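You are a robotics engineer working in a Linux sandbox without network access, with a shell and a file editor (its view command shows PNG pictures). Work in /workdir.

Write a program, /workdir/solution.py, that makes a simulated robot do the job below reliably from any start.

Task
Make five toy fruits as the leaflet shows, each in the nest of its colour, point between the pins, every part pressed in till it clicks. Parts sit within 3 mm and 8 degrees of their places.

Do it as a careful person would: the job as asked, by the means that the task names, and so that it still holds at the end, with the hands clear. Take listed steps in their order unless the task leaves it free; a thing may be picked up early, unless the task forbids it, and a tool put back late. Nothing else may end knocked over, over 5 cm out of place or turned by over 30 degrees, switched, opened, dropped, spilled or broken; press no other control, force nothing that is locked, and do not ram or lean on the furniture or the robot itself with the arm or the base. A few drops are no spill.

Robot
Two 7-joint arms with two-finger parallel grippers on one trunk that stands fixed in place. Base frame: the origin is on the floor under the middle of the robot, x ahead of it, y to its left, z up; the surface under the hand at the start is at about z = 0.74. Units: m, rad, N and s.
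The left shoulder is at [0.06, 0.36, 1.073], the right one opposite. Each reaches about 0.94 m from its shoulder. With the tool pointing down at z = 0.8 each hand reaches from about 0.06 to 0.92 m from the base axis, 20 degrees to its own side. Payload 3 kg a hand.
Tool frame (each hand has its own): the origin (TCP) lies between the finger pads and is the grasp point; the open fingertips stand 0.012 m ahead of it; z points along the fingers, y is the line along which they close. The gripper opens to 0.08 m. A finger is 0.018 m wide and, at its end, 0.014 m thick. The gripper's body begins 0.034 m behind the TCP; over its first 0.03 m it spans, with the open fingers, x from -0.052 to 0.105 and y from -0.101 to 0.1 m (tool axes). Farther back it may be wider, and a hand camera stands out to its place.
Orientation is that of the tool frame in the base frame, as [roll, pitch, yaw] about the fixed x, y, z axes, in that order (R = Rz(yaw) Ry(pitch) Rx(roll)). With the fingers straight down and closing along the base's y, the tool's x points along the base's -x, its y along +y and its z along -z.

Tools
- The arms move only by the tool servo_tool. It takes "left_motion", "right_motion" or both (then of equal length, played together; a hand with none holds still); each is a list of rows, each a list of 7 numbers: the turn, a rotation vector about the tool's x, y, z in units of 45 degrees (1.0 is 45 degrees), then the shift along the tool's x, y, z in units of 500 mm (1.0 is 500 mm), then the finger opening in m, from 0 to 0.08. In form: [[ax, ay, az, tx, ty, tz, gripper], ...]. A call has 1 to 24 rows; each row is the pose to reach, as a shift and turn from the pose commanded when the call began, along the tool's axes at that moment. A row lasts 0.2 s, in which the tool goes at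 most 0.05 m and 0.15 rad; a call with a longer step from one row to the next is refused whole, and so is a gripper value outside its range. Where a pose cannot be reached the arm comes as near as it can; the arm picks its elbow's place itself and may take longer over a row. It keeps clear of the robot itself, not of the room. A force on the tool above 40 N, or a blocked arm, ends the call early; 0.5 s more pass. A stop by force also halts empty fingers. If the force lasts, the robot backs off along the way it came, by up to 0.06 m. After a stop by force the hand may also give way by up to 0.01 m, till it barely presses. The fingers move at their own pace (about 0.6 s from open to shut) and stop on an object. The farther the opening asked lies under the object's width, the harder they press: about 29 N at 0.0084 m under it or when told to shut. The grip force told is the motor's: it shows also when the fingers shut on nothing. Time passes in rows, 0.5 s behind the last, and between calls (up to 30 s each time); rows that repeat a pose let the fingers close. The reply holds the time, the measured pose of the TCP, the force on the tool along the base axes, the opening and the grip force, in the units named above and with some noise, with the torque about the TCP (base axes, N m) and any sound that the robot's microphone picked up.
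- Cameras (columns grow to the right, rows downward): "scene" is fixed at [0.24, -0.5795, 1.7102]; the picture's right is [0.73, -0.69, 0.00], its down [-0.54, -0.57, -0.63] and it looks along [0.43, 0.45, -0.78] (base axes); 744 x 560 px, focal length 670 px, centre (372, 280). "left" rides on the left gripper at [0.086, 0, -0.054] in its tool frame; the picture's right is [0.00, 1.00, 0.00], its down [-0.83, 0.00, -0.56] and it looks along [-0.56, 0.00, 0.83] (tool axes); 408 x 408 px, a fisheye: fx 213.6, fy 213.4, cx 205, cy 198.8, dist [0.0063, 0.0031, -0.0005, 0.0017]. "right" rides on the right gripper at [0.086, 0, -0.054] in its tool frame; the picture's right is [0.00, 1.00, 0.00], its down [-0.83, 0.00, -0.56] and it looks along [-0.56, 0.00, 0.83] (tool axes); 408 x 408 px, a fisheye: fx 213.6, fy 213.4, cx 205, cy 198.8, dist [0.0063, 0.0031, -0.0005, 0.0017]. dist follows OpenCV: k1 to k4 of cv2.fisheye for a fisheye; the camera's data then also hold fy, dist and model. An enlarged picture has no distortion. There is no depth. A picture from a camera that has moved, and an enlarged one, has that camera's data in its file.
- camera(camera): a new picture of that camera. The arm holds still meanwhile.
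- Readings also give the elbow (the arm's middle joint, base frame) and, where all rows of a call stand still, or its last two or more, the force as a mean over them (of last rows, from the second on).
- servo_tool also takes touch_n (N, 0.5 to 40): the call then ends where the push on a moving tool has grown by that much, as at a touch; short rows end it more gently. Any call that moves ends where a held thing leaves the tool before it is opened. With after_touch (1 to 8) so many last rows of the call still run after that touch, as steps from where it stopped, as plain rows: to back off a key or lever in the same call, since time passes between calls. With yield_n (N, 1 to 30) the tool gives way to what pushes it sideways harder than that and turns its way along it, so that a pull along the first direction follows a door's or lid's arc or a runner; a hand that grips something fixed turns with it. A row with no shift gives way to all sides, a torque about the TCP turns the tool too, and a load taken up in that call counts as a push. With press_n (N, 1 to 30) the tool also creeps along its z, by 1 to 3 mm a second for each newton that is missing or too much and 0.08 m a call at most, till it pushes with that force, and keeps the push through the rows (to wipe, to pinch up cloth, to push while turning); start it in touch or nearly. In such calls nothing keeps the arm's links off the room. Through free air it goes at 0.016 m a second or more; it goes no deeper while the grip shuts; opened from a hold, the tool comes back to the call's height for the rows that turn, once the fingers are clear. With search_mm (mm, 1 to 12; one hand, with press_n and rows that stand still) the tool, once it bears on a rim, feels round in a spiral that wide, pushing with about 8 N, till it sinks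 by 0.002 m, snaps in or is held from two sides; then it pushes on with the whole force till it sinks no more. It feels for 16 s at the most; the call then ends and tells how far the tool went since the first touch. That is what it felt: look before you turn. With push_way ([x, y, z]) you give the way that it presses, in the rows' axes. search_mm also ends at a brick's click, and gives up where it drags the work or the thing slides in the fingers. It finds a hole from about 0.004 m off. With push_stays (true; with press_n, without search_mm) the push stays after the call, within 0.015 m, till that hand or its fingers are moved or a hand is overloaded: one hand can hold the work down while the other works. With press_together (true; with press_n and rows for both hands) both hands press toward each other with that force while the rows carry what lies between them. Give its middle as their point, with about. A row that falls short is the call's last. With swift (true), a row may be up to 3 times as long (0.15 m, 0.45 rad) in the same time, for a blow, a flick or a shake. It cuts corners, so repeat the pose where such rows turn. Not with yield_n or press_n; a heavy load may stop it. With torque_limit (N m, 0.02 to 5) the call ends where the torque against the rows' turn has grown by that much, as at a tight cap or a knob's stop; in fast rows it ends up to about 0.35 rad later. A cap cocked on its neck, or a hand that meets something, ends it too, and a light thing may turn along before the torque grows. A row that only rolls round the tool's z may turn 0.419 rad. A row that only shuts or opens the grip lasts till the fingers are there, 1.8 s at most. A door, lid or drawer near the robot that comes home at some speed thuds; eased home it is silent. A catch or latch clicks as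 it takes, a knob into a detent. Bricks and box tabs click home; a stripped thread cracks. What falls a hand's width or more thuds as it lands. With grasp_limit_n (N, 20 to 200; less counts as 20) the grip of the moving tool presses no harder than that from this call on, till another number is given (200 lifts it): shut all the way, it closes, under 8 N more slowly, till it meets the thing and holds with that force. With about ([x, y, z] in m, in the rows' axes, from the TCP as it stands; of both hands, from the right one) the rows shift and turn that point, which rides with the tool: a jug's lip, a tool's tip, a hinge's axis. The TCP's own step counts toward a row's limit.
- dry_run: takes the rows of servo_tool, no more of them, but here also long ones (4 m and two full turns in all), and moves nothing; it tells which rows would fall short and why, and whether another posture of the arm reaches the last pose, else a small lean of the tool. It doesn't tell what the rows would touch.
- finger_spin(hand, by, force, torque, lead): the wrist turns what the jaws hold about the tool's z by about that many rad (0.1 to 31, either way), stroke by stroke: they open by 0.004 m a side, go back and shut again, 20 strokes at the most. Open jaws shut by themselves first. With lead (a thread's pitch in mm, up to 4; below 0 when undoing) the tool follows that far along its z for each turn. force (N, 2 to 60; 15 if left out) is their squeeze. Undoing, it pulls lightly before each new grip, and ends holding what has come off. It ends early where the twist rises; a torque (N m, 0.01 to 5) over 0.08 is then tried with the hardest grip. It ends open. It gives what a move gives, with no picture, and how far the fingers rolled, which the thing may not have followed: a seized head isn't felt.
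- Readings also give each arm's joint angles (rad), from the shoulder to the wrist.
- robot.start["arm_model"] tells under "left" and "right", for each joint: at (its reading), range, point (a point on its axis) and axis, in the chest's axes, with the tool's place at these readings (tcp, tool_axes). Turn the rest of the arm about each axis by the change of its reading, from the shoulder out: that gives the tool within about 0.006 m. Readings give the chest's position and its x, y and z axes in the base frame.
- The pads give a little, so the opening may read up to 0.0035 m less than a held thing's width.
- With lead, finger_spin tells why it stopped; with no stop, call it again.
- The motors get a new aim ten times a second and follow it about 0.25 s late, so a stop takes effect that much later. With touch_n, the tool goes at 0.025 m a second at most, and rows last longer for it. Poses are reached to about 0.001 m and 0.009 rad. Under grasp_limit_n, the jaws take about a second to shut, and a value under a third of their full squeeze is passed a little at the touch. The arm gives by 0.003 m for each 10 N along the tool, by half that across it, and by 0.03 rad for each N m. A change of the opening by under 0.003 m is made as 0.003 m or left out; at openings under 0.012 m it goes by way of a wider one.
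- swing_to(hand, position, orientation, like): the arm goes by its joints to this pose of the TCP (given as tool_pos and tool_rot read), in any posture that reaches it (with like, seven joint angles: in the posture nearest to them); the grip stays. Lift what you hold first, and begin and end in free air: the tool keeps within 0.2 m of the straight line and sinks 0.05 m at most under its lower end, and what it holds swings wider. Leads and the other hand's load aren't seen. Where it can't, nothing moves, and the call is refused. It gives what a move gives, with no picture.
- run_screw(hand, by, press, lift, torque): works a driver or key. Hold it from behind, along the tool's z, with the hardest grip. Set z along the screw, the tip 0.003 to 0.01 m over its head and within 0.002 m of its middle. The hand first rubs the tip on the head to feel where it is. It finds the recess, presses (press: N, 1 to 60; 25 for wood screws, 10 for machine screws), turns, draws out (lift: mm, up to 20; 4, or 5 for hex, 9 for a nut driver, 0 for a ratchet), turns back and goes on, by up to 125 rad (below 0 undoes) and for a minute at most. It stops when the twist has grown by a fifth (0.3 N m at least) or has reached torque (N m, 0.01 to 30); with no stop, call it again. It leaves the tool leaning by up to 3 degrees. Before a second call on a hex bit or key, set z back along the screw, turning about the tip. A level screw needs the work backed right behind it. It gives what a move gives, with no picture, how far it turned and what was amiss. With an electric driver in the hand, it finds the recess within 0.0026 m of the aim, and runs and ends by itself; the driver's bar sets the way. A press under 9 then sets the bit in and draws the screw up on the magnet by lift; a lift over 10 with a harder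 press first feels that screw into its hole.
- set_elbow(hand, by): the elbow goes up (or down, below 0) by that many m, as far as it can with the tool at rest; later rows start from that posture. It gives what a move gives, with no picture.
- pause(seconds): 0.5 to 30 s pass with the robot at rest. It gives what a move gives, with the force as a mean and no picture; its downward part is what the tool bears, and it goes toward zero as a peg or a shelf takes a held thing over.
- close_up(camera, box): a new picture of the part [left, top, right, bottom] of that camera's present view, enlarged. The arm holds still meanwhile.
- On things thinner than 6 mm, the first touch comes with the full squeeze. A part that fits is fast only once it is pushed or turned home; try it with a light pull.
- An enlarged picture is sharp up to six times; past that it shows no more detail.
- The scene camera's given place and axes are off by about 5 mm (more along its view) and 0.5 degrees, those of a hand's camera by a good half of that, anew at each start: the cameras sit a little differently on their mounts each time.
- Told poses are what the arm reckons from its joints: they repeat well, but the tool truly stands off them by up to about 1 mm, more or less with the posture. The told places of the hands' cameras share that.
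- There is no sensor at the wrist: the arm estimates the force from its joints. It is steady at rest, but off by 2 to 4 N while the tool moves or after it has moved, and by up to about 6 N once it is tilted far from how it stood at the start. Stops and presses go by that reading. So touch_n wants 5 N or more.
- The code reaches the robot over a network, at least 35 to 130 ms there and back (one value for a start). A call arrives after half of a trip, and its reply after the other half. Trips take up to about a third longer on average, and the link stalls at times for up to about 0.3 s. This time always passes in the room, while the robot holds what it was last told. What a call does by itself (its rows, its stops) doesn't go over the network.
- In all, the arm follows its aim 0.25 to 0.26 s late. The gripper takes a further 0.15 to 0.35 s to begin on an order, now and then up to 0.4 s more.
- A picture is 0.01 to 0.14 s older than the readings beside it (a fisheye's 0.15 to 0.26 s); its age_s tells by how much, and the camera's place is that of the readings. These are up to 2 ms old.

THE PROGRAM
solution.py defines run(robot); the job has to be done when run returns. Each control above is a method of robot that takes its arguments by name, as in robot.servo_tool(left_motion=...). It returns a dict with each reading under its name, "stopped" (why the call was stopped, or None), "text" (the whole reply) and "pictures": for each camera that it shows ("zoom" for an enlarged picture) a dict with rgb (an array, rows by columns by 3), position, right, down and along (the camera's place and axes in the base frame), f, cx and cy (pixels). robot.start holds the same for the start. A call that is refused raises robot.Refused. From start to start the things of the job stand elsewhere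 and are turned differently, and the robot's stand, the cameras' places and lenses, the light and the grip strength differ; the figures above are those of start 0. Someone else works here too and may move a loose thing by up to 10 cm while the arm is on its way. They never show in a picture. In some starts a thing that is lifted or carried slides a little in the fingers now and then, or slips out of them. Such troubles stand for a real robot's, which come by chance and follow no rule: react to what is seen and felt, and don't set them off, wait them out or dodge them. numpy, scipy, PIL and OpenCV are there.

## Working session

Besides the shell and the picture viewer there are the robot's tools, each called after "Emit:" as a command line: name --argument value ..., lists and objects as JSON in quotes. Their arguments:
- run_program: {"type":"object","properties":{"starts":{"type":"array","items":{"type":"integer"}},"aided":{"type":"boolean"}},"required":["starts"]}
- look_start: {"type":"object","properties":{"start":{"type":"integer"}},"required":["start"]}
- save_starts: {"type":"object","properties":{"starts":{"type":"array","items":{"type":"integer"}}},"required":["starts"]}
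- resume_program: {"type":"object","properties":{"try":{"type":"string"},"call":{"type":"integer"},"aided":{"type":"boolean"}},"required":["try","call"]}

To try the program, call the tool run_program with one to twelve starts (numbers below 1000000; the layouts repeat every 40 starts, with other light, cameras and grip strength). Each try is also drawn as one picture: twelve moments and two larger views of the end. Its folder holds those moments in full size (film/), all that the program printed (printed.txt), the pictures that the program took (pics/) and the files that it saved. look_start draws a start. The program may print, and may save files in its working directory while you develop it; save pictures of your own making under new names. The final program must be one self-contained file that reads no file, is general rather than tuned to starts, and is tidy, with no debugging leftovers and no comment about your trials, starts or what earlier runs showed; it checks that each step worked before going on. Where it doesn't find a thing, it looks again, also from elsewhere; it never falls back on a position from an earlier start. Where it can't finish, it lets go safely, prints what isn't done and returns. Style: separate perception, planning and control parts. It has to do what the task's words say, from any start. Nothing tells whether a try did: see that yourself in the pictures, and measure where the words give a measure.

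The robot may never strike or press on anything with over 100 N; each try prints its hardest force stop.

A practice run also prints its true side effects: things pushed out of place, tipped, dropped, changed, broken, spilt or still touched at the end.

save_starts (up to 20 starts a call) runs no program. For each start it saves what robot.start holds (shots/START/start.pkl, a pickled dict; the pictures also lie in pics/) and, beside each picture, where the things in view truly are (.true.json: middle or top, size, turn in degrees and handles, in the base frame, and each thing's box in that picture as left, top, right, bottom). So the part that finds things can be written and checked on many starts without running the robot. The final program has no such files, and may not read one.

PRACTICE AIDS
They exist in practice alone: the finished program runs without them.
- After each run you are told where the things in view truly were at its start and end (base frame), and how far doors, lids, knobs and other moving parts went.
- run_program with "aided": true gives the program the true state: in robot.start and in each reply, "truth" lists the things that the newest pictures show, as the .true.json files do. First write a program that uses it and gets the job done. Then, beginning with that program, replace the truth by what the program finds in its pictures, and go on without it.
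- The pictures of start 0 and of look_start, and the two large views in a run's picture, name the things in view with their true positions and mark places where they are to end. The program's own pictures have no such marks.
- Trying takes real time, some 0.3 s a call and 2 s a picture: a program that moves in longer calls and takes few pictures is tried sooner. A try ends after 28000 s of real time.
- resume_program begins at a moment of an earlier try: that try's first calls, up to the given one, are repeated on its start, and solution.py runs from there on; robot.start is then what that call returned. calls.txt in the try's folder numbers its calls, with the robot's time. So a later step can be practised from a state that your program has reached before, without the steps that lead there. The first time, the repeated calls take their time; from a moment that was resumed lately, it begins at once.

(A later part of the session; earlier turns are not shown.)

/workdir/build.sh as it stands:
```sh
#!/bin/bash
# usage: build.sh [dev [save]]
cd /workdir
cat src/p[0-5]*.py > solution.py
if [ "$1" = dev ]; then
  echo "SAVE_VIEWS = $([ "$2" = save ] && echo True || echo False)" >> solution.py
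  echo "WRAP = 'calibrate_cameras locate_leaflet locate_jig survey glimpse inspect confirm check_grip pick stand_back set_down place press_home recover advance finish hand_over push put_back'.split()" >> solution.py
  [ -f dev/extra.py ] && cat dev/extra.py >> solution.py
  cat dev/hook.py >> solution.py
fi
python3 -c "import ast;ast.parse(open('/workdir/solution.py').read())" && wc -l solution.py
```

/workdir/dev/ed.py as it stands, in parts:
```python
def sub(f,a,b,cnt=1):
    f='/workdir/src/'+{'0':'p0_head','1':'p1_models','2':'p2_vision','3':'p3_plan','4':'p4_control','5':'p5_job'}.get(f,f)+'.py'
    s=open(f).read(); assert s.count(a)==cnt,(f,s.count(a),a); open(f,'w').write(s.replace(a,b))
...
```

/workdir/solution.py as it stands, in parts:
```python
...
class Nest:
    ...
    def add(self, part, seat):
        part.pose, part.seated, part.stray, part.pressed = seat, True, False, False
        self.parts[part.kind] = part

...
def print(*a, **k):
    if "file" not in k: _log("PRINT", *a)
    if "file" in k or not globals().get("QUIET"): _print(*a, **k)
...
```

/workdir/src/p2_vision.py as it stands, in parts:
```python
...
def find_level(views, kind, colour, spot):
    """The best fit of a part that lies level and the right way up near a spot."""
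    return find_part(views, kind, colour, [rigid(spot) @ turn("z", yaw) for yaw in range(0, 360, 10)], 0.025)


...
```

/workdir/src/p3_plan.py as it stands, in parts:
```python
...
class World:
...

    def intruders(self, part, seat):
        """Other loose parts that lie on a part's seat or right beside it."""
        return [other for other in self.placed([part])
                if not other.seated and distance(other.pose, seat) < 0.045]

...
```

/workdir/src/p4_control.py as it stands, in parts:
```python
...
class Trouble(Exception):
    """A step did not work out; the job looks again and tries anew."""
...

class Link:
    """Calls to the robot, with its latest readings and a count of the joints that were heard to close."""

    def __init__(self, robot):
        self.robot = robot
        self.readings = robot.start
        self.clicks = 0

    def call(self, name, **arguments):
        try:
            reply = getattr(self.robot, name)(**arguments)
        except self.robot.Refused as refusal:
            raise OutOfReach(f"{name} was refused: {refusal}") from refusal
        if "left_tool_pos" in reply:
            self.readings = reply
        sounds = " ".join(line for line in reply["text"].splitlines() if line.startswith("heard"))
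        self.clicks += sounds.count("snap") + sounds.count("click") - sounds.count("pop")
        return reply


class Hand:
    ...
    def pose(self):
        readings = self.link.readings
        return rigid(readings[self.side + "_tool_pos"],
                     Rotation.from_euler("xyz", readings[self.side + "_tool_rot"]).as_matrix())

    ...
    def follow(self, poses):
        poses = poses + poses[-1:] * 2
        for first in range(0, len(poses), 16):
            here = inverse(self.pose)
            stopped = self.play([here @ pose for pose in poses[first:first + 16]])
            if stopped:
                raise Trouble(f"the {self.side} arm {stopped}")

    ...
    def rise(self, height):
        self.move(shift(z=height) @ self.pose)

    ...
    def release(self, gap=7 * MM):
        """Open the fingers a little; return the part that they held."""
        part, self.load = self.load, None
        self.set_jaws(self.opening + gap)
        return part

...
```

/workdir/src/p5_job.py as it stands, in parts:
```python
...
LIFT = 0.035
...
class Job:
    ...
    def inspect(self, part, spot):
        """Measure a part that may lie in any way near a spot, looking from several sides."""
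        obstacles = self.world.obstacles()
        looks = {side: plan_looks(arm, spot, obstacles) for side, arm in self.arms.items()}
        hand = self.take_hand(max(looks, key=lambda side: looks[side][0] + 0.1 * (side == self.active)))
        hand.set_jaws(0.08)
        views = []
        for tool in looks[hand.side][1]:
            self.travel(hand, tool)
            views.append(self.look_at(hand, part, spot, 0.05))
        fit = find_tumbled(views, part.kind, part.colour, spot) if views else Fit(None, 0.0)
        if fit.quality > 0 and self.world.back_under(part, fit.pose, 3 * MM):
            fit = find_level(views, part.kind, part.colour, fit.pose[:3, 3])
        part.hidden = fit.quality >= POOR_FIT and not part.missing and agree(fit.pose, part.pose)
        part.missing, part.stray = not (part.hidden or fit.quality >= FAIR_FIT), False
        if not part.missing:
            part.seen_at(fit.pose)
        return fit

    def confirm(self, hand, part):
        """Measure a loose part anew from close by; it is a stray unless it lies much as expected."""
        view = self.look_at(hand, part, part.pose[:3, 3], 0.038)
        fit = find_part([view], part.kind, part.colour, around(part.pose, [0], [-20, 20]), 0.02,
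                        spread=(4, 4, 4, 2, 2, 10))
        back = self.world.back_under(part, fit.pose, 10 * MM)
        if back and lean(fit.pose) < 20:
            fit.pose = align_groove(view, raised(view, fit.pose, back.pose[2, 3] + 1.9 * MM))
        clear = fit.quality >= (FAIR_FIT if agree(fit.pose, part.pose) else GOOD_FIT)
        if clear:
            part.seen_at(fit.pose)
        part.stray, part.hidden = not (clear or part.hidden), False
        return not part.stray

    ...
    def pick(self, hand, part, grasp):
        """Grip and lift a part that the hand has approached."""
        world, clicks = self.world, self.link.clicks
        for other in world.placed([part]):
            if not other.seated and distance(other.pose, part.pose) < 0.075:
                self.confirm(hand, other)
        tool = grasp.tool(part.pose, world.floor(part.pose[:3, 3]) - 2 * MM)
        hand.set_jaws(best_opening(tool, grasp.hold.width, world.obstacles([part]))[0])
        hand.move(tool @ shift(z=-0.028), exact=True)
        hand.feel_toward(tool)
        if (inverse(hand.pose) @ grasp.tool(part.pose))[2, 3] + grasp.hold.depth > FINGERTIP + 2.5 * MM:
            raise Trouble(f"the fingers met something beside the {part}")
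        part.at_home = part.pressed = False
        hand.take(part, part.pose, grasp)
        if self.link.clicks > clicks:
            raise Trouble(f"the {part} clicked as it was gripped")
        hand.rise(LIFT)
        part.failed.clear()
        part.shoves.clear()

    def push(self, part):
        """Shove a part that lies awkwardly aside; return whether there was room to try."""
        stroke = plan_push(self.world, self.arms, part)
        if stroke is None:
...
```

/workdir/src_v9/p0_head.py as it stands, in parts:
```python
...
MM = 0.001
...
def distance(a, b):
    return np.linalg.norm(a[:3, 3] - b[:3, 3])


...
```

```bash
cd /workdir && cat dev/ed.py && cat dev/hook.py && cat dev/x_unit.py && cat dev/lg.py && grep -n "" runs/086_start328/log.txt | sed -n '/call 88[0-9]/,$p' | head -5; python3 dev/lg.py 086_start328 880 1010 | cut -c1-220 | head -90
```

```text
def sub(f,a,b,cnt=1):
    f='/workdir/src/'+{'0':'p0_head','1':'p1_models','2':'p2_vision','3':'p3_plan','4':'p4_control','5':'p5_job'}.get(f,f)+'.py'
    s=open(f).read(); assert s.count(a)==cnt,(f,s.count(a),a); open(f,'w').write(s.replace(a,b))
def cut(f,a,b,new):
    f='/workdir/src/'+{'0':'p0_head','1':'p1_models','2':'p2_vision','3':'p3_plan','4':'p4_control','5':'p5_job'}.get(f,f)+'.py'
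    s=open(f).read(); assert s.count(a)==1,(f,s.count(a),a); i=s.index(a); j=s.index(b,i+1) if b else len(s); open(f,'w').write(s[:i]+new+s[j:])


# ======================= dev hook =======================
import pickle as _pk, time as _tm, traceback as _tb
np.set_printoptions(precision=2, suppress=True, linewidth=170)
VERBOSE = globals().get('VERBOSE', False)
_LOG = open("log.txt", "w", buffering=1)
_S = dict(n=0, t=0.0, truth={}, ov=0, save=SAVE_VIEWS)
def _log(*a):
    print(f"[{_S['n']:4d} {_S['t']:6.1f}]", *a, file=_LOG)
def _p(T):
    return f"({T[0,3]*1e3:.1f},{T[1,3]*1e3:.1f},{T[2,3]*1e3:.1f}) h{heading(T):.1f} l{lean(T):.1f}"
def _d(T):
    return f"d{np.round(T[:3,3]*1e3,1)} r{np.round(rotation_vector(T),1)}"
_print = print
def print(*a, **k):
    if "file" not in k: _log("PRINT", *a)
    if "file" in k or not globals().get("QUIET"): _print(*a, **k)
_call = Link.call
def _c(self, name, **kw):
    _S['n'] += 1
    try:
        r = _call(self, name, **kw)
    except Trouble as t:
        _log('   REFUSED', t); raise
    _S['t'] = r.get('time_s', _S['t'])
    if r.get('truth'):
        _S['truth'] = r['truth']
    if VERBOSE and name == 'servo_tool':
        side = 'left' if 'left_motion' in kw or kw.get('hand') == 'left' else 'right'
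        _log('   v', side, len(kw[side + '_motion']), np.round(kw[side + '_motion'][-1], 2), r[side + '_tool_pos'], r[side + '_tool_rot'], r[side + '_joint angles'], r['text'].split('time_s')[0][:200].replace('\n', ' '))
    if 'right_elbow' in r and r['right_elbow'][1] < _S.get('elbow', 0): _S['elbow'] = r['right_elbow'][1]; _S['elbow_n'] = _S['n']
    if name == 'swing_to': _log('   swing', r[kw['hand'] + '_joint angles'], r[kw['hand'] + '_elbow'])
    heard = [l for l in r['text'].splitlines() if l.startswith('heard')]
    opts = {k: v for k, v in kw.items() if not k.endswith('motion') and k not in ('box', 'camera', 'push_way')}
    if r.get('stopped') or heard or opts:
        side = 'left' if 'left_motion' in kw or kw.get('hand') == 'left' else 'right'
        _log('   call', name, opts, 'STOPPED ' + str(r['stopped']) if r.get('stopped') else '', heard, r.get(side + '_wrist_force'), r.get(side + '_tool_pos'), r.get(side + '_opening'))
    return r
Link.call = _c
_vi = View.__init__
def _v(self, picture, pose, white):
    _vi(self, picture, pose, white); self.picture = {k: picture[k] for k in ('rgb', 'f', 'cx', 'cy')}; self.white = white
View.__init__ = _v
_look = Hand.look
def _l(self, point, radius):
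    v = _look(self, point, radius); v.n = _S['n']; v.tool = self.pose; v.side = self.side; v.opening = self.opening; v.truth = _S['truth']
    if _S['save']:
        _pk.dump(dict(picture=v.picture, white=v.white, pose=v.pose, tool=v.tool, side=v.side, opening=v.opening, truth=v.truth), open(f"v{v.n:04d}.pkl", "wb"))
    return v
Hand.look = _l
def _ov(v, shape, pose, text):
    im = np.clip(v.image * 1.2, 0, 255).astype(np.uint8); im[::4, ::4][v.blind[::4, ::4] > 0] = (0, 0, 255)
    try:
        for a in v.project(transform(pose, shape.outline(v, pose)[0]))[::2]:
            cv2.circle(im, tuple(np.rint(np.clip(a, -999, 999)).astype(int).tolist()), 1, (255, 255, 255), -1)
    except Exception: pass
    cv2.putText(im, f"{getattr(v,'n',0)} " + text, (2, 14), 0, 0.5, (0, 255, 255), 1)
    cv2.imwrite(f"ov{getattr(v,'n',0):04d}.jpg", im[..., ::-1])
def _terr(v, kind, colour, pose):
    tr = getattr(v, 'truth', None)
    if not tr: return ''
    tr = tr['things'] if isinstance(tr, dict) else tr
    c = [t for t in tr if (('leaf sprig' in t['name']) if kind == 'sprig' else (colour in t['name'] and 'shell' in t['name']))]
    if not c: return ''
    ctr = transform(pose, np.array([-0.0006 if kind == 'sprig' else 0.0036, 0, 0]))
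    t = min(c, key=lambda t: np.linalg.norm(np.array(t['centre'])[:2] - ctr[:2]) + 0.003 * (kind not in t['name']))
    return f"ERR {np.round((ctr - t['centre']) * 1e3, 1)} yaw {(heading(pose) - t['yaw'] - 90 + 180) % 360 - 180:.1f} [{t['name']}]"
_fp = find_part
def find_part(views, kind, colour, *a, **k):
    t = _tm.process_time(); f = _fp(views, kind, colour, *a, **k); view = views[-1]
    if _S['save']: _pk.dump(dict(kind=kind, colour=colour, a=a, k=k, pose=f.pose, q=f.quality, why=_S.get('why'), views=[v.n for v in views], blind=[np.packbits(v.blind) for v in views]), open(f"f{view.n:04d}.pkl", "wb"))
    _log(f"  find{len(views)} {kind} {colour} q{f.quality:.2f} {_p(f.pose)} {_terr(view, kind, colour, f.pose)} {_tm.process_time()-t:.1f}s")
    for v in views: _ov(v, SHAPES[kind], f.pose, f"{kind} {colour} q{f.quality:.2f}")
    return f
_ag = align_groove
def align_groove(view, pose):
    p = _ag(view, pose); _log(f"  groove {_p(pose)} -> {_p(p)} {_terr(view, 'face', '', p)}")
    _pk.dump(dict(picture=view.picture, white=view.white, pose=view.pose, truth=view.truth, guess=pose), open(f"groove{view.n:04d}.pkl", "wb"))
    return p
_fj = fit_jig
def fit_jig(view, *a, **k):
    f = _fj(view, *a, **k); _log(f"  jig q{f.quality:.2f} {_p(f.pose)}"); _ov(view, LABELS, f.pose, f"jig q{f.quality:.2f}"); return f
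_fo = fit_outline
def fit_outline(views, shape, colour, guess, *a, **k):
    f = _fo(views, shape, colour, guess, *a, **k)
    if 'visible' in k:
        v = views[0]; _log(f"  seat {colour} q{f.quality:.2f} {_p(guess)} -> {_p(f.pose)} {_terr(v, 'back', colour, f.pose)}"); _ov(v, shape, f.pose, f"seat q{f.quality:.2f}")
        _pk.dump(dict(picture=v.picture, white=v.white, pose=v.pose, tool=v.tool, side=v.side, opening=v.opening, truth=v.truth, colour=colour, guess=guess), open(f"seat{v.n:04d}.pkl", "wb"))
    return f
_fl = find_leaflet
def find_leaflet(views):
    t = _tm.process_time(); f = _fl(views); _log(f"  leaflet q{f.quality:.2f} {_p(f.pose)} {_tm.process_time()-t:.1f}s"); return f
_cm = calibrate_mount
def calibrate_mount(*a):
    f = _cm(*a); _log(f"  mount q{f.quality:.2f} {_d(inverse(CAMERA_MOUNT) @ f.pose)}"); return f
_pt = plan_transfer
def plan_transfer(world, arms, part, *a, **k):
    t = _tm.process_time(); p = _pt(world, arms, part, *a, **k)
    if p is None or p.cost > 70:
        _pk.dump(dict(jig=world.jig, leaflet=world.leaflet, layout=[(x.kind, x.home) for x in world.parts if x.home is not None], part=world.parts.index(part), nest=world.nests.index(a[0]), truth=_S['truth'],
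                      parts=[(x.kind, x.colour, x.pose, x.missing, x.seated) for x in world.parts],
                      nests=[(n.colour, n.offset, {k: world.parts.index(v) for k, v in n.parts.items()}) for n in world.nests],
                      arms={s: vars(v) for s, v in arms.items()}), open(f"w{_S['n']:04d}.pkl", "wb"))
    _log(f"PLAN {part} at {_p(part.pose)}:", p and f"{p.grasp.side} {([k for k, v in globals().items() if v is p.grasp.hold] + ['EXTRA'])[0]} az{p.grasp.azimuth} p{p.grasp.pitch} {'F' * p.grasp.flipped} -> {p.target} cost {p.cost:.0f} risk {p.risk:.0f}", f"{_tm.process_time()-t:.1f}s"); return p
_pp = plan_push
def plan_push(world, arms, part):
    t = _tm.process_time(); r = _pp(world, arms, part)
    _log("  STROKE", r and f"{r[0]} {_p(r[1])} slide {np.round(r[2] * 1e3)}", f"{_tm.process_time()-t:.1f}s"); return r
_fh = find_held
def find_held(view, kind, colour, guess):
    f = _fh(view, kind, colour, guess); _log(f"  held q{f.quality:.2f} {_d(inverse(guess) @ f.pose)}"); return f
_sw = Hand.swing
def _s(self, goal=None):
    _log('  SWING', self.side, _p(self.pose), self.link.readings[self.side + '_joint angles'], '->', goal is not None and _p(goal)); return _sw(self, goal)
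Hand.swing = _s
def _wrap(name):
    f = getattr(Job, name)
    def g(self, *a, **k):
        _S['why'] = name
        _log(name, *[str(x) if isinstance(x, (str, Part)) else getattr(x, 'side', None) or getattr(x, 'colour', '') for x in a])
        g0 = getattr(a[0], 'grip', None) if a else None
        if name in ('confirm',) and isinstance(a[0], Hand): _log('  joints', a[0].side, self.link.readings[a[0].side + '_joint angles'])
        r = f(self, *a, **k)
        if name == 'check_grip': _log('  slide', _d(inverse(g0) @ a[0].grip), a[0].opening)
        if name == 'pick': _log('  grip', _d(a[0].grip), a[0].opening)
        if isinstance(r, np.ndarray) and r.shape == (4, 4): _log("  ->", name, _p(r), _d(r) if name in ('pick', 'measure_in_hand') else '', {s: h.opening for s, h in self.hands.items()})
        return r
    setattr(Job, name, g)
for _n in WRAP:
    if hasattr(Job, _n): _wrap(_n)
_run = run
def run(robot):
    try:
        _run(robot)
    except Exception:
        _log(_tb.format_exc()); _print(_tb.format_exc())
    _log("END cpu", _tm.process_time())
    _print("calls", _S['n'], "time", _S['t'], "elbow", _S.get("elbow"), _S.get("elbow_n"))

# harness: first placement of each back is turned by 7 deg; first placement of each face is 4 mm aside and unpressed;
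# for DEEP colours the first re-pick goes 3 mm too deep
QUIET = True
DEEP = ("orange", "red", "green")
_done = set()
_ms = Job.measure_seat
def _measure_seat(self, hand, kind, nest, tool):
    seat = _ms(self, hand, kind, nest, tool)
    if (kind, nest.colour) not in _done:
        _done.add((kind, nest.colour))
        s = 1 if len(_done) % 2 else -1
        if kind == "back" and nest.colour in ("orange", "yellow", "purple"):
            _log("HARNESS turn"); return seat @ turn("z", 7 * s)
        if kind == "face":
            _log("HARNESS aside"); _S['nopress'] = True; return seat @ shift(0, 3.8 * s * MM, 1.2 * MM) @ turn("z", 6 * s)
    return seat
Job.measure_seat = _measure_seat
_pd = Hand.push_down
def _push_down(self, forces):
    if _S.pop('nopress', False): return
    _pd(self, forces)
Hand.push_down = _push_down
_pk0 = Job.pick
def _pick(self, hand, part, grasp):
    if part.kind == "face" and part.pose[2, 3] > 0.766 and part.colour in DEEP and ("deep", part.colour) not in _done:
        _done.add(("deep", part.colour)); _log("HARNESS deep"); part.pose = shift(z=-3 * MM) @ part.pose
    _pk0(self, hand, part, grasp)
Job.pick = _pick
import sys,re
f=f'/workdir/runs/{sys.argv[1]}/log.txt'; a,b=(int(sys.argv[2]),int(sys.argv[3])) if len(sys.argv)>3 else (0,10**9)
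for l in open(f):
    m=re.match(r'\[\s*(\d+)\s+([\d.]+)\] (.*)',l)
    if not m: print(l.rstrip()); continue
    n=int(m[1]); t=m[3]
    if not a<=n<=b: continue
    if re.match(r'(confirm|check_grip|place|stand_back|  jig|  joints|recover|pick)',t): continue
    if 'touch_n' in t and 'STOPPED' not in t: continue
    t=re.sub(r" \{'left.*\}",'',t); t=re.sub(r' \d+\.\ds$','',t); t=re.sub(r'\[[a-z ]+\]$','',t); t=t.replace('call servo_tool ','')
    t=re.sub(r'STOPPED stopped in row \d+ \(\w+ hand\): the force on the tool changed.*?got','TOUCH',t)
    print(n,t[:200])
890   find1 face green q0.97 (624.8,-253.8,771.9) h7.5 l2.5 ERR [-0.7  0.7 -8.2] yaw 3.5 
890   groove (624.5,-253.8,772.2) h7.5 l2.5 -> (624.5,-253.8,772.2) h4.5 l2.5 ERR [-0.9  0.5 -7.9] yaw 0.5 
890 advance face green
890 PLAN green face shell at (624.5,-253.8,772.2) h4.5 l2.5: right TIP_HOLD az0 p0  -> seat cost 2 risk 2
892   find1 face green q0.97 (625.1,-253.7,772.0) h6.0 l3.7 ERR [-0.4  0.7 -8.2] yaw 2.0 
892   groove (624.9,-253.7,772.2) h6.0 l3.7 -> (624.9,-253.7,772.2) h5.0 l3.7 ERR [-0.5  0.6 -8. ] yaw 1.0 
892 HARNESS deep
899    {}  ['heard: pop'] [-0.8, -1.9, -2.1] [0.6253, -0.2546, 0.8147] 0.0326
899   grip d[-0.1  0.2 10.9] r[  0.  179.9   0.1] 0.0326
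899 put_back right 
904    {'press_n': 16}  ['heard: snap'] [-7.8, -3.6, 15.4] [0.6259, -0.2574, 0.78] 0.0326
909   find1 face green q0.52 (622.4,-257.0,766.6) h-24.4 l0.5 ERR [-2.3 -0.5  4.6] yaw -24.4 
909   groove (618.8,-257.3,772.2) h-24.4 l0.5 -> (618.8,-257.3,772.2) h-20.4 l0.5 ERR [-5.8 -0.6 10.3] yaw -20.4 
909 advance face green
909 inspect green face shell 
916   find3 face green q0.77 (625.1,-257.0,761.4) h7.0 l2.6 ERR [ 0.7  1.4 -0.5] yaw 7.0 
916 PLAN green face shell at (625.1,-257.0,761.4) h7.0 l2.6: right TIP_HOLD az0 p0  -> seat cost 11 risk 11
919   find1 face green q0.00 (625.1,-257.0,761.4) h7.0 l2.6 ERR [ 0.7  1.4 -0.5] yaw 7.0 
919 advance face green
919 inspect green face shell 
926   find3 face green q0.75 (624.9,-257.3,761.3) h5.5 l1.2 ERR [ 0.5  1.  -0.6] yaw 5.5 
926 PLAN green face shell at (624.9,-257.3,761.3) h5.5 l1.2: right TIP_HOLD az0 p0  -> seat cost 8 risk 8
929   find1 face green q0.00 (624.9,-257.3,761.3) h5.5 l1.2 ERR [ 0.5  1.  -0.6] yaw 5.5 
936    {} STOPPED stopped in row 3 (right hand): the force on the tool passed its limit at 58 N (the readings are from after the stop); the commanded pose is now the measured one [] [3.1, -0.8, -1.4] [0.6
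936 PRINT Trouble: the right arm stopped in row 3 (right hand): the force on the tool passed its limit at 58 N (the readings are from after the stop); the commanded pose is now the measured one
937    call pause {'seconds': 1.5}  [] [4.2, 1.2, -0.9] [0.6239, -0.2574, 0.772] 0.0355
937 set_down right
938    {} STOPPED stopped in row 2 (right hand): the force on the tool passed its limit at 49 N (the readings are from after the stop); the commanded pose is now the measured one [] [5.6, 0.2, -1.2] [0.62
938 PRINT While recovering: the right arm stopped in row 2 (right hand): the force on the tool passed its limit at 49 N (the readings are from after the stop); the commanded pose is now the measured one
939    call pause {'seconds': 1.5}  [] [5.0, 0.5, -1.2] [0.6235, -0.2573, 0.7725] 0.0355
939 set_down right
940    {} STOPPED stopped in row 2 (right hand): the force on the tool passed its limit at 51 N (the readings are from after the stop); the commanded pose is now the measured one [] [1.4, -0.6, -0.4] [0.6
940 PRINT While recovering: the right arm stopped in row 2 (right hand): the force on the tool passed its limit at 51 N (the readings are from after the stop); the commanded pose is now the measured one
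941    call pause {'seconds': 1.5}  [] [2.8, -1.6, -1.4] [0.6234, -0.2575, 0.7729] 0.0355
941 set_down right
942    {} STOPPED stopped in row 2 (right hand): the force on the tool passed its limit at 64 N (the readings are from after the stop); the commanded pose is now the measured one [] [0.3, -1.7, 0.1] [0.62
942 PRINT While recovering: the right arm stopped in row 2 (right hand): the force on the tool passed its limit at 64 N (the readings are from after the stop); the commanded pose is now the measured one
943 advance face green
943 survey 
943 glimpse   
945    {}  ['heard: pop'] [-1.3, -2.1, -0.7] [0.5789, -0.2904, 1.0003] 0.0799
953   find1 back green q0.93 (585.5,-365.3,756.1) h-12.5 l0.6 ERR [ 1.  -0.1  8.1] yaw 179.5 
953 glimpse   
961 inspect green face shell 
970   find3 face green q0.81 (584.7,-364.6,756.5) h-12.6 l179.4 ERR [0.2 0.6 8.4] yaw 179.4 
970 PLAN green face shell at (584.7,-364.6,756.5) h-12.6 l179.4: right DEEP_HOLD az42 p175  -> other hand cost 138 risk 18
974   find1 face green q0.85 (584.6,-364.2,755.8) h-12.1 l179.1 ERR [0.2 1.  7.8] yaw 179.9 
981   grip d[0.4 0.2 6.6] r[ -1.9   4.6 -42.2] 0.0326
981 PRINT Trouble: a joint popped as the green face shell was lifted
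982    call pause {'seconds': 1.5}  [] [-1.3, -1.7, -1.8] [0.5849, -0.3643, 0.7976] 0.0326
982   SWING right (584.9,-364.3,797.6) h-54.4 l176.1 [-1.011, 0.763, 0.932, 2.201, -0.915, 0.707, -1.62] -> False
985    swing [-1.543, 0.918, 1.648, 2.285, -0.932, 1.206, -1.56] [0.149, -0.6052, 1.2701]
985    call swing_to {'hand': 'right', 'position': [0.5503, -0.3648, 0.9702], 'orientation': [-3.138, 0.06800000000000006, -0.9489999999999998], 'like': [0, 0, 0, 2, 0, 1, 0]}  [] [-0.4, -2.2, 0.1] [0.550
985 set_down right
988    {'touch_n': 6} TOUCH [] [-1.3, -2.2, -1.1] [0.4407, -0.0326, 0.7626] 0.0326
992   find1 face green q0.83 (440.2,-32.4,755.7) h-0.2 l178.9 ERR [-0.2  0.5  7.7] yaw 179.8 
992 press_home orange face shell orange
994   SWING right (420.6,-448.8,999.9) h-179.6 l179.9 [-2.325, 0.843, 2.105, 2.667, -0.789, 1.141, 0.363] -> False
995    swing [-0.668, -0.49, 0.438, 2.719, 0.265, 0.888, -0.449] [0.0171, -0.281, 1.387]
995    call swing_to {'hand': 'right', 'position': [0.4206, -0.4488, 0.9999], 'orientation': [-3.14, 0.0, -3.1349999999999993], 'like': [0, 0, 0, 2, 0, 1, 0]}  [] [-0.1, -1.4, -2.0] [0.4205, -0.4485, 1.00
998   find1 face orange q1.00 (624.3,-9.4,771.3) h0.0 l0.0 ERR [-0.1  0.7 -8.7] yaw 0.0 
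998   groove (623.5,-9.3,772.3) h0.0 l0.0 -> (623.5,-9.3,772.3) h0.0 l0.0 ERR [-0.9  0.7 -7.7] yaw 0.0 
1002    {'press_n': 16}  [] [-6.8, -6.8, 15.0] [0.6232, -0.0093, 0.8] 0.0
1003    {'press_n': 23}  [] [-9.9, -8.9, 23.0] [0.6232, -0.0091, 0.8] 0.0
1004    {'press_n': 30}  [] [-13.0, -9.6, 31.1] [0.6232, -0.009, 0.7999] 0.0
1006 press_home yellow face shell yellow
1009   find1 face yellow q1.00 (625.0,-71.2,770.9) h-0.4 l0.1 ERR [ 0.6  0.8 -9.1] yaw -1.4 
1009   groove (623.9,-71.1,772.3) h-0.4 l0.1 -> (623.9,-71.1,772.3) h0.6 l0.1 ERR [-0.5  0.9 -7.7] yaw -0.4 
```

```bash
cd /workdir && cp -r src src_v10 && cd dev && cat > e22.py <<'EOF'
from ed import *
sub('3', '''    def intruders(self, part, seat):''', '''    def occupied(self, pose):
        """Whether a part at pose would lie inside a seated shell, so that it cannot be there."""
        return any(other.seated and other.kind == "back" and distance(other.pose, pose) < 0.016
                   and pose[2, 3] < other.pose[2, 3] - 6 * MM for other in self.parts)

    def intruders(self, part, seat):''')
sub('5', '''            fit = find_level(views, part.kind, part.colour, fit.pose[:3, 3])
''', '''            fit = find_level(views, part.kind, part.colour, fit.pose[:3, 3])
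        if fit.quality > 0 and part.kind != "sprig" and self.world.occupied(fit.pose):
            fit.quality = 0.0
''')
sub('5', "back.pose[2, 3] + 1.9 * MM", "back.pose[2, 3] + 2.2 * MM")
sub('4', '''class Link:''', '''class Blocked(Trouble):
    """A move was stopped by a force."""


class Link:''')
sub('4', '''raise Trouble(f"the {self.side} arm {stopped}")''', '''raise Blocked(f"the {self.side} arm {stopped}")''')
sub('5', '''        hand.rise(LIFT)
        part.failed.clear()
''', '''        try:
            hand.rise(LIFT)
        except Blocked:
            hand.release().stray = True
            raise
        part.failed.clear()
''')
EOF
python3 e22.py && cd .. && sed -i 's/^DEEP = .*/DEEP = ("green",)/' dev/extra.py && ./build.sh dev && grep -c STOPPED runs/08[0-4]*/log.txt | head -0; grep -h "STOPPED" runs/08[0-6]*/log.txt | grep -v touch_n | sed 's/.*STOPPED//' | cut -c1-90 | sed 's/[0-9]\+/N/g' | sort | uniq -c
```

```text
2195 solution.py
      1  stopped (right hand): the held thing left the tool; the commanded pose is now the measure
      1  stopped in row N (left hand): the force on the tool passed its limit at N N (the reading
      2  stopped in row N (left hand): the held thing left the tool; the commanded pose is now th
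      4  stopped in row N (left hand): the held thing left the tool; the commanded pose is now the
      6  stopped in row N (right hand): the force on the tool passed its limit at N N (the readin
      5  stopped in row N (right hand): the held thing left the tool; the commanded pose is now t
      8  stopped in row N (right hand): the held thing left the tool; the commanded pose is now th
```

```bash
cd /workdir/dev && cat > e23.py <<'EOF'
from ed import *
sub('4', '''raise Blocked(f"the {self.side} arm {stopped}")''', '''raise (Trouble if "left the tool" in stopped else Blocked)(f"the {self.side} arm {stopped}")''')
EOF
python3 e23.py && cd .. && sed -i 's/^DEEP = .*/DEEP = ("orange", "green")/' dev/extra.py && ./build.sh dev && awk 'length>110' src/*.py
```

```text
2195 solution.py
```

Emit:
run_program --starts '[328,334,335]' --aided true

```text
start 328: the program ran to its end; ended at 1122 s after 720 calls; force stops 0; side effects: none; picture: runs/087_start328/film.png
truly, at the start (base frame, m): orange back shell middle [0.578, 0.181, 0.752], turned -52.0 degrees; dark leaf sprig middle [0.747, -0.056, 0.758], turned -86.0 degrees; orange face shell middle [0.655, -0.436, 0.768], turned -122.0 degrees; yellow back shell middle [0.71, 0.144, 0.752], turned -92.0 degrees; dark leaf sprig middle [0.748, -0.116, 0.758], turned -97.0 degrees; yellow face shell middle [0.711, -0.476, 0.768], turned -67.0 degrees; red back shell middle [0.596, 0.123, 0.752], turned -7.0 degrees; dark leaf sprig middle [0.748, -0.18, 0.758], turned -88.0 degrees; red face shell middle [0.593, -0.419, 0.768], turned -92.0 degrees; purple back shell middle [0.684, 0.204, 0.752], turned 83.0 degrees; dark leaf sprig middle [0.749, -0.242, 0.758], turned -82.0 degrees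; purple face shell middle [0.589, -0.486, 0.768], turned -152.0 degrees; green back shell middle [0.643, 0.159, 0.752], turned -137.0 degrees; dark leaf sprig middle [0.749, -0.303, 0.758], turned -93.0 degrees; green face shell middle [0.653, -0.499, 0.768], turned -87.0 degrees; peg board middle [0.644, -0.463, 0.756], turned -102.0 degrees
truly, at the end (base frame, m): orange back shell middle [0.628, -0.01, 0.762], turned -90.0 degrees; dark leaf sprig middle [0.605, -0.01, 0.771], turned -90.0 degrees; orange face shell middle [0.628, -0.01, 0.78], turned -91.0 degrees; yellow back shell middle [0.628, -0.072, 0.762], turned -90.0 degrees; dark leaf sprig middle [0.605, -0.072, 0.771], turned -91.0 degrees; yellow face shell middle [0.628, -0.072, 0.78], turned -91.0 degrees; red back shell middle [0.628, -0.134, 0.762], turned -89.0 degrees; dark leaf sprig middle [0.605, -0.134, 0.771], turned -90.0 degrees; red face shell middle [0.628, -0.134, 0.78], turned -90.0 degrees; purple back shell middle [0.628, -0.196, 0.762], turned -90.0 degrees; dark leaf sprig middle [0.605, -0.196, 0.771], turned -91.0 degrees; purple face shell middle [0.628, -0.196, 0.78], turned -90.0 degrees; green back shell middle [0.628, -0.258, 0.762], turned -91.0 degrees; dark leaf sprig middle [0.605, -0.257, 0.771], turned -92.0 degrees; green face shell middle [0.628, -0.258, 0.78], turned -91.0 degrees; peg board middle [0.644, -0.463, 0.756], turned -102.0 degrees
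calls 720 time 1122.2 elbow -0.42 514

start 334: the program ran to its end; ended at 1168 s after 741 calls; force stops 0; side effects: none; picture: runs/087_start334/film.png
truly, at the start (base frame, m): orange back shell middle [0.624, 0.119, 0.752], turned -48.0 degrees; dark leaf sprig middle [0.894, -0.107, 0.758], turned -105.0 degrees; orange face shell middle [0.738, -0.489, 0.768], turned -137.0 degrees; yellow back shell middle [0.758, 0.092, 0.752], turned -88.0 degrees; dark leaf sprig middle [0.874, -0.164, 0.758], turned -116.0 degrees; yellow face shell middle [0.782, -0.542, 0.768], turned -82.0 degrees; red back shell middle [0.646, 0.063, 0.752], turned -3.0 degrees; dark leaf sprig middle [0.854, -0.224, 0.758], turned -107.0 degrees; red face shell middle [0.682, -0.457, 0.768], turned -107.0 degrees; purple back shell middle [0.728, 0.149, 0.752], turned 87.0 degrees; dark leaf sprig middle [0.834, -0.284, 0.758], turned -101.0 degrees; purple face shell middle [0.662, -0.521, 0.768], turned -167.0 degrees; green back shell middle [0.69, 0.102, 0.752], turned -133.0 degrees; dark leaf sprig middle [0.815, -0.341, 0.758], turned -112.0 degrees; green face shell middle [0.72, -0.55, 0.768], turned -102.0 degrees; sprig rest middle [0.854, -0.224, 0.748], turned -109.0 degrees
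truly, at the end (base frame, m): orange back shell middle [0.728, -0.06, 0.762], turned -90.0 degrees; dark leaf sprig middle [0.705, -0.06, 0.771], turned -89.0 degrees; orange face shell middle [0.728, -0.06, 0.78], turned -90.0 degrees; yellow back shell middle [0.728, -0.122, 0.762], turned -90.0 degrees; dark leaf sprig middle [0.705, -0.122, 0.771], turned -91.0 degrees; yellow face shell middle [0.728, -0.122, 0.78], turned -90.0 degrees; dark leaf sprig middle [0.705, -0.184, 0.771], turned -90.0 degrees; red face shell middle [0.728, -0.184, 0.78], turned -91.0 degrees; purple back shell middle [0.728, -0.246, 0.762], turned -90.0 degrees; dark leaf sprig middle [0.704, -0.246, 0.771], turned -89.0 degrees; purple face shell middle [0.728, -0.246, 0.78], turned -90.0 degrees; green back shell middle [0.728, -0.308, 0.762], turned -90.0 degrees; dark leaf sprig middle [0.704, -0.308, 0.771], turned -90.0 degrees; green face shell middle [0.728, -0.308, 0.78], turned -89.0 degrees; peg board middle [0.72, -0.512, 0.756], turned -117.0 degrees; blender jug middle [0.665, 0.7, 0.776], turned -90.0 degrees
calls 741 time 1168.2 elbow -0.4402 500

start 335: the program ran to its end; ended at 1207 s after 761 calls; force stops 0; side effects: none; picture: runs/087_start335/film.png
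truly, at the start (base frame, m): orange back shell middle [0.747, 0.171, 0.752], turned -95.0 degrees; dark leaf sprig middle [0.822, -0.098, 0.758], turned -91.0 degrees; orange face shell middle [0.621, -0.462, 0.768], turned -92.0 degrees; yellow back shell middle [0.817, 0.053, 0.752], turned -135.0 degrees; dark leaf sprig middle [0.816, -0.158, 0.758], turned -102.0 degrees; yellow face shell middle [0.69, -0.468, 0.768], turned -37.0 degrees; red back shell middle [0.72, 0.116, 0.752], turned -50.0 degrees; dark leaf sprig middle [0.811, -0.221, 0.758], turned -93.0 degrees; red face shell middle [0.559, -0.479, 0.768], turned -62.0 degrees; purple back shell middle [0.839, 0.114, 0.752], turned 40.0 degrees; dark leaf sprig middle [0.805, -0.283, 0.758], turned -87.0 degrees; purple face shell middle [0.591, -0.539, 0.768], turned -122.0 degrees; green back shell middle [0.779, 0.11, 0.752], turned 180.0 degrees; dark leaf sprig middle [0.799, -0.344, 0.758], turned -98.0 degrees; green face shell middle [0.652, -0.517, 0.768], turned -57.0 degrees; sprig rest middle [0.811, -0.221, 0.748], turned -95.0 degrees
truly, at the end (base frame, m): orange back shell middle [0.678, -0.06, 0.762], turned -89.0 degrees; dark leaf sprig middle [0.655, -0.06, 0.771], turned -91.0 degrees; orange face shell middle [0.678, -0.06, 0.78], turned -90.0 degrees; yellow back shell middle [0.678, -0.122, 0.762], turned -90.0 degrees; dark leaf sprig middle [0.655, -0.122, 0.771], turned -91.0 degrees; yellow face shell middle [0.678, -0.122, 0.78], turned -89.0 degrees; red back shell middle [0.678, -0.184, 0.762], turned -90.0 degrees; dark leaf sprig middle [0.655, -0.184, 0.771], turned -90.0 degrees; red face shell middle [0.678, -0.184, 0.78], turned -90.0 degrees; purple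 back shell middle [0.678, -0.246, 0.762], turned -90.0 degrees; dark leaf sprig middle [0.654, -0.246, 0.771], turned -89.0 degrees; purple face shell middle [0.678, -0.246, 0.78], turned -90.0 degrees; green back shell middle [0.678, -0.308, 0.762], turned -90.0 degrees; dark leaf sprig middle [0.654, -0.308, 0.771], turned -90.0 degrees; green face shell middle [0.678, -0.308, 0.78], turned -87.0 degrees; peg board middle [0.625, -0.491, 0.756], turned -72.0 degrees
calls 761 time 1207.3 elbow -0.448 716
```

```bash
cd /workdir && for s in 328 334 335; do echo == $s; grep -E "PRINT|pop|put_back|HARNESS deep" runs/087_start$s/log.txt | cut -c1-150; done; cat dev/sm.py; python3 -m pyflakes solution.py 2>/dev/null | head
```

```text
== 328
[ 158  201.0] HARNESS deep
[ 164  212.7]    call servo_tool {}  ['heard: pop'] [0.9, -1.4, -1.8] [0.6223, -0.0077, 0.8159] 0.0329
[ 164  212.7] put_back right 
[ 235  339.9] PRINT Trouble: the fingers missed the red back shell
[ 591  908.7] PRINT Trouble: the red face shell has shifted in the fingers
[ 635  983.0] PRINT Trouble: the purple face shell has shifted in the fingers
[ 697 1083.7] HARNESS deep
[ 719 1118.4] PRINT All five fruits are made.
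== 334
[ 165  216.6] HARNESS deep
[ 172  230.2]    call servo_tool {}  ['heard: pop'] [1.0, 1.4, -1.4] [0.7228, -0.0575, 0.8155] 0.033
[ 172  230.2] put_back right 
[ 451  706.8] PRINT Trouble: the sprig has shifted in the fingers
[ 687 1080.8] HARNESS deep
[ 694 1093.9]    call servo_tool {}  ['heard: pop'] [0.1, 1.0, -1.2] [0.7221, -0.3105, 0.8151] 0.0329
[ 694 1093.9] put_back right 
[ 740 1164.6] PRINT All five fruits are made.
== 335
[ 167  234.1] HARNESS deep
[ 735 1162.2] HARNESS deep
[ 742 1175.3]    call servo_tool {}  ['heard: pop'] [0.6, -1.3, -0.5] [0.6723, -0.312, 0.8152] 0.033
[ 742 1175.3] put_back right 
[ 760 1203.9] PRINT All five fruits are made.
"""summary of runs: python3 dev/sm.py 028"""
import sys,re,glob,ast
import numpy as np
for d in sorted(sum((glob.glob(f'/workdir/runs/{p}*') for p in sys.argv[1:]),[])):
    try: L=open(d+'/log.txt').read().splitlines()
    except Exception: continue
    j3=[abs(ast.literal_eval(l[l.rindex('['):])[2]) for l in L if '  joints' in l]
    snaps=sum(l.count('heard: snap') for l in L)
    print(d.split('/')[-1], 'snaps',snaps,'plans',sum('PLAN' in l for l in L),'inspect',sum('] inspect' in l for l in L),'glimpse',sum('] glimpse' in l for l in L),'swing',sum('swing_to' in l for l in L),'j3max',max(j3,default=0), L[-1][:60])
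    for l in L:
        if ('PRINT' in l and 'All five' not in l) or 'Traceback' in l or 'Error' in l or ('heard' in l and 'snap' not in l) or ('STOPPED' in l and 'as much as was asked' not in l):
            print('    ',re.sub(r'\s+',' ',l)[:190])
```

```bash
cd /workdir && rm -f dev/extra.py && ./build.sh && awk 'length>110' solution.py; python3 - <<'EOF'
import ast,re,collections
src=open('/workdir/solution.py').read(); t=ast.parse(src)
defs=set()
for n in ast.walk(t):
    if isinstance(n,(ast.FunctionDef,ast.ClassDef)): defs.add(n.name)
    if isinstance(n,ast.Name) and isinstance(n.ctx,ast.Store): defs.add(n.id)
    if isinstance(n,ast.Attribute) and isinstance(n.ctx,ast.Store): defs.add(n.attr)
    if isinstance(n,(ast.Import,ast.ImportFrom)):
        for a in n.names: defs.add(a.asname or a.name)
    if isinstance(n,ast.arg): defs.add(n.arg)
print([d for d in defs if len(re.findall(r'\b'+d+r'\b',src))<2])
EOF
grep -nE "open\(|pickle|truth|imwrite|start [0-9]|TODO|debug|time\.sleep" solution.py; grep -n "print(" solution.py; cp solution.py solution_candidate1.py; md5sum solution.py
```

```text
2025 solution.py
['run', '__str__']
1928:                print(f"While recovering: {trouble}")
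1937:            print(f"Trouble: {trouble}")
1962:            print(f"The {kind} of the {nest.colour} fruit was not found.")
2009:            print("Not done: no fruit was begun.")
2011:            print("Not done: " + ", ".join(undone) if undone else "All five fruits are made.")
2023:        print(f"Giving up: {error!r}")
7888315e09773e1f2d3b8faa70611d2d  solution.py
```

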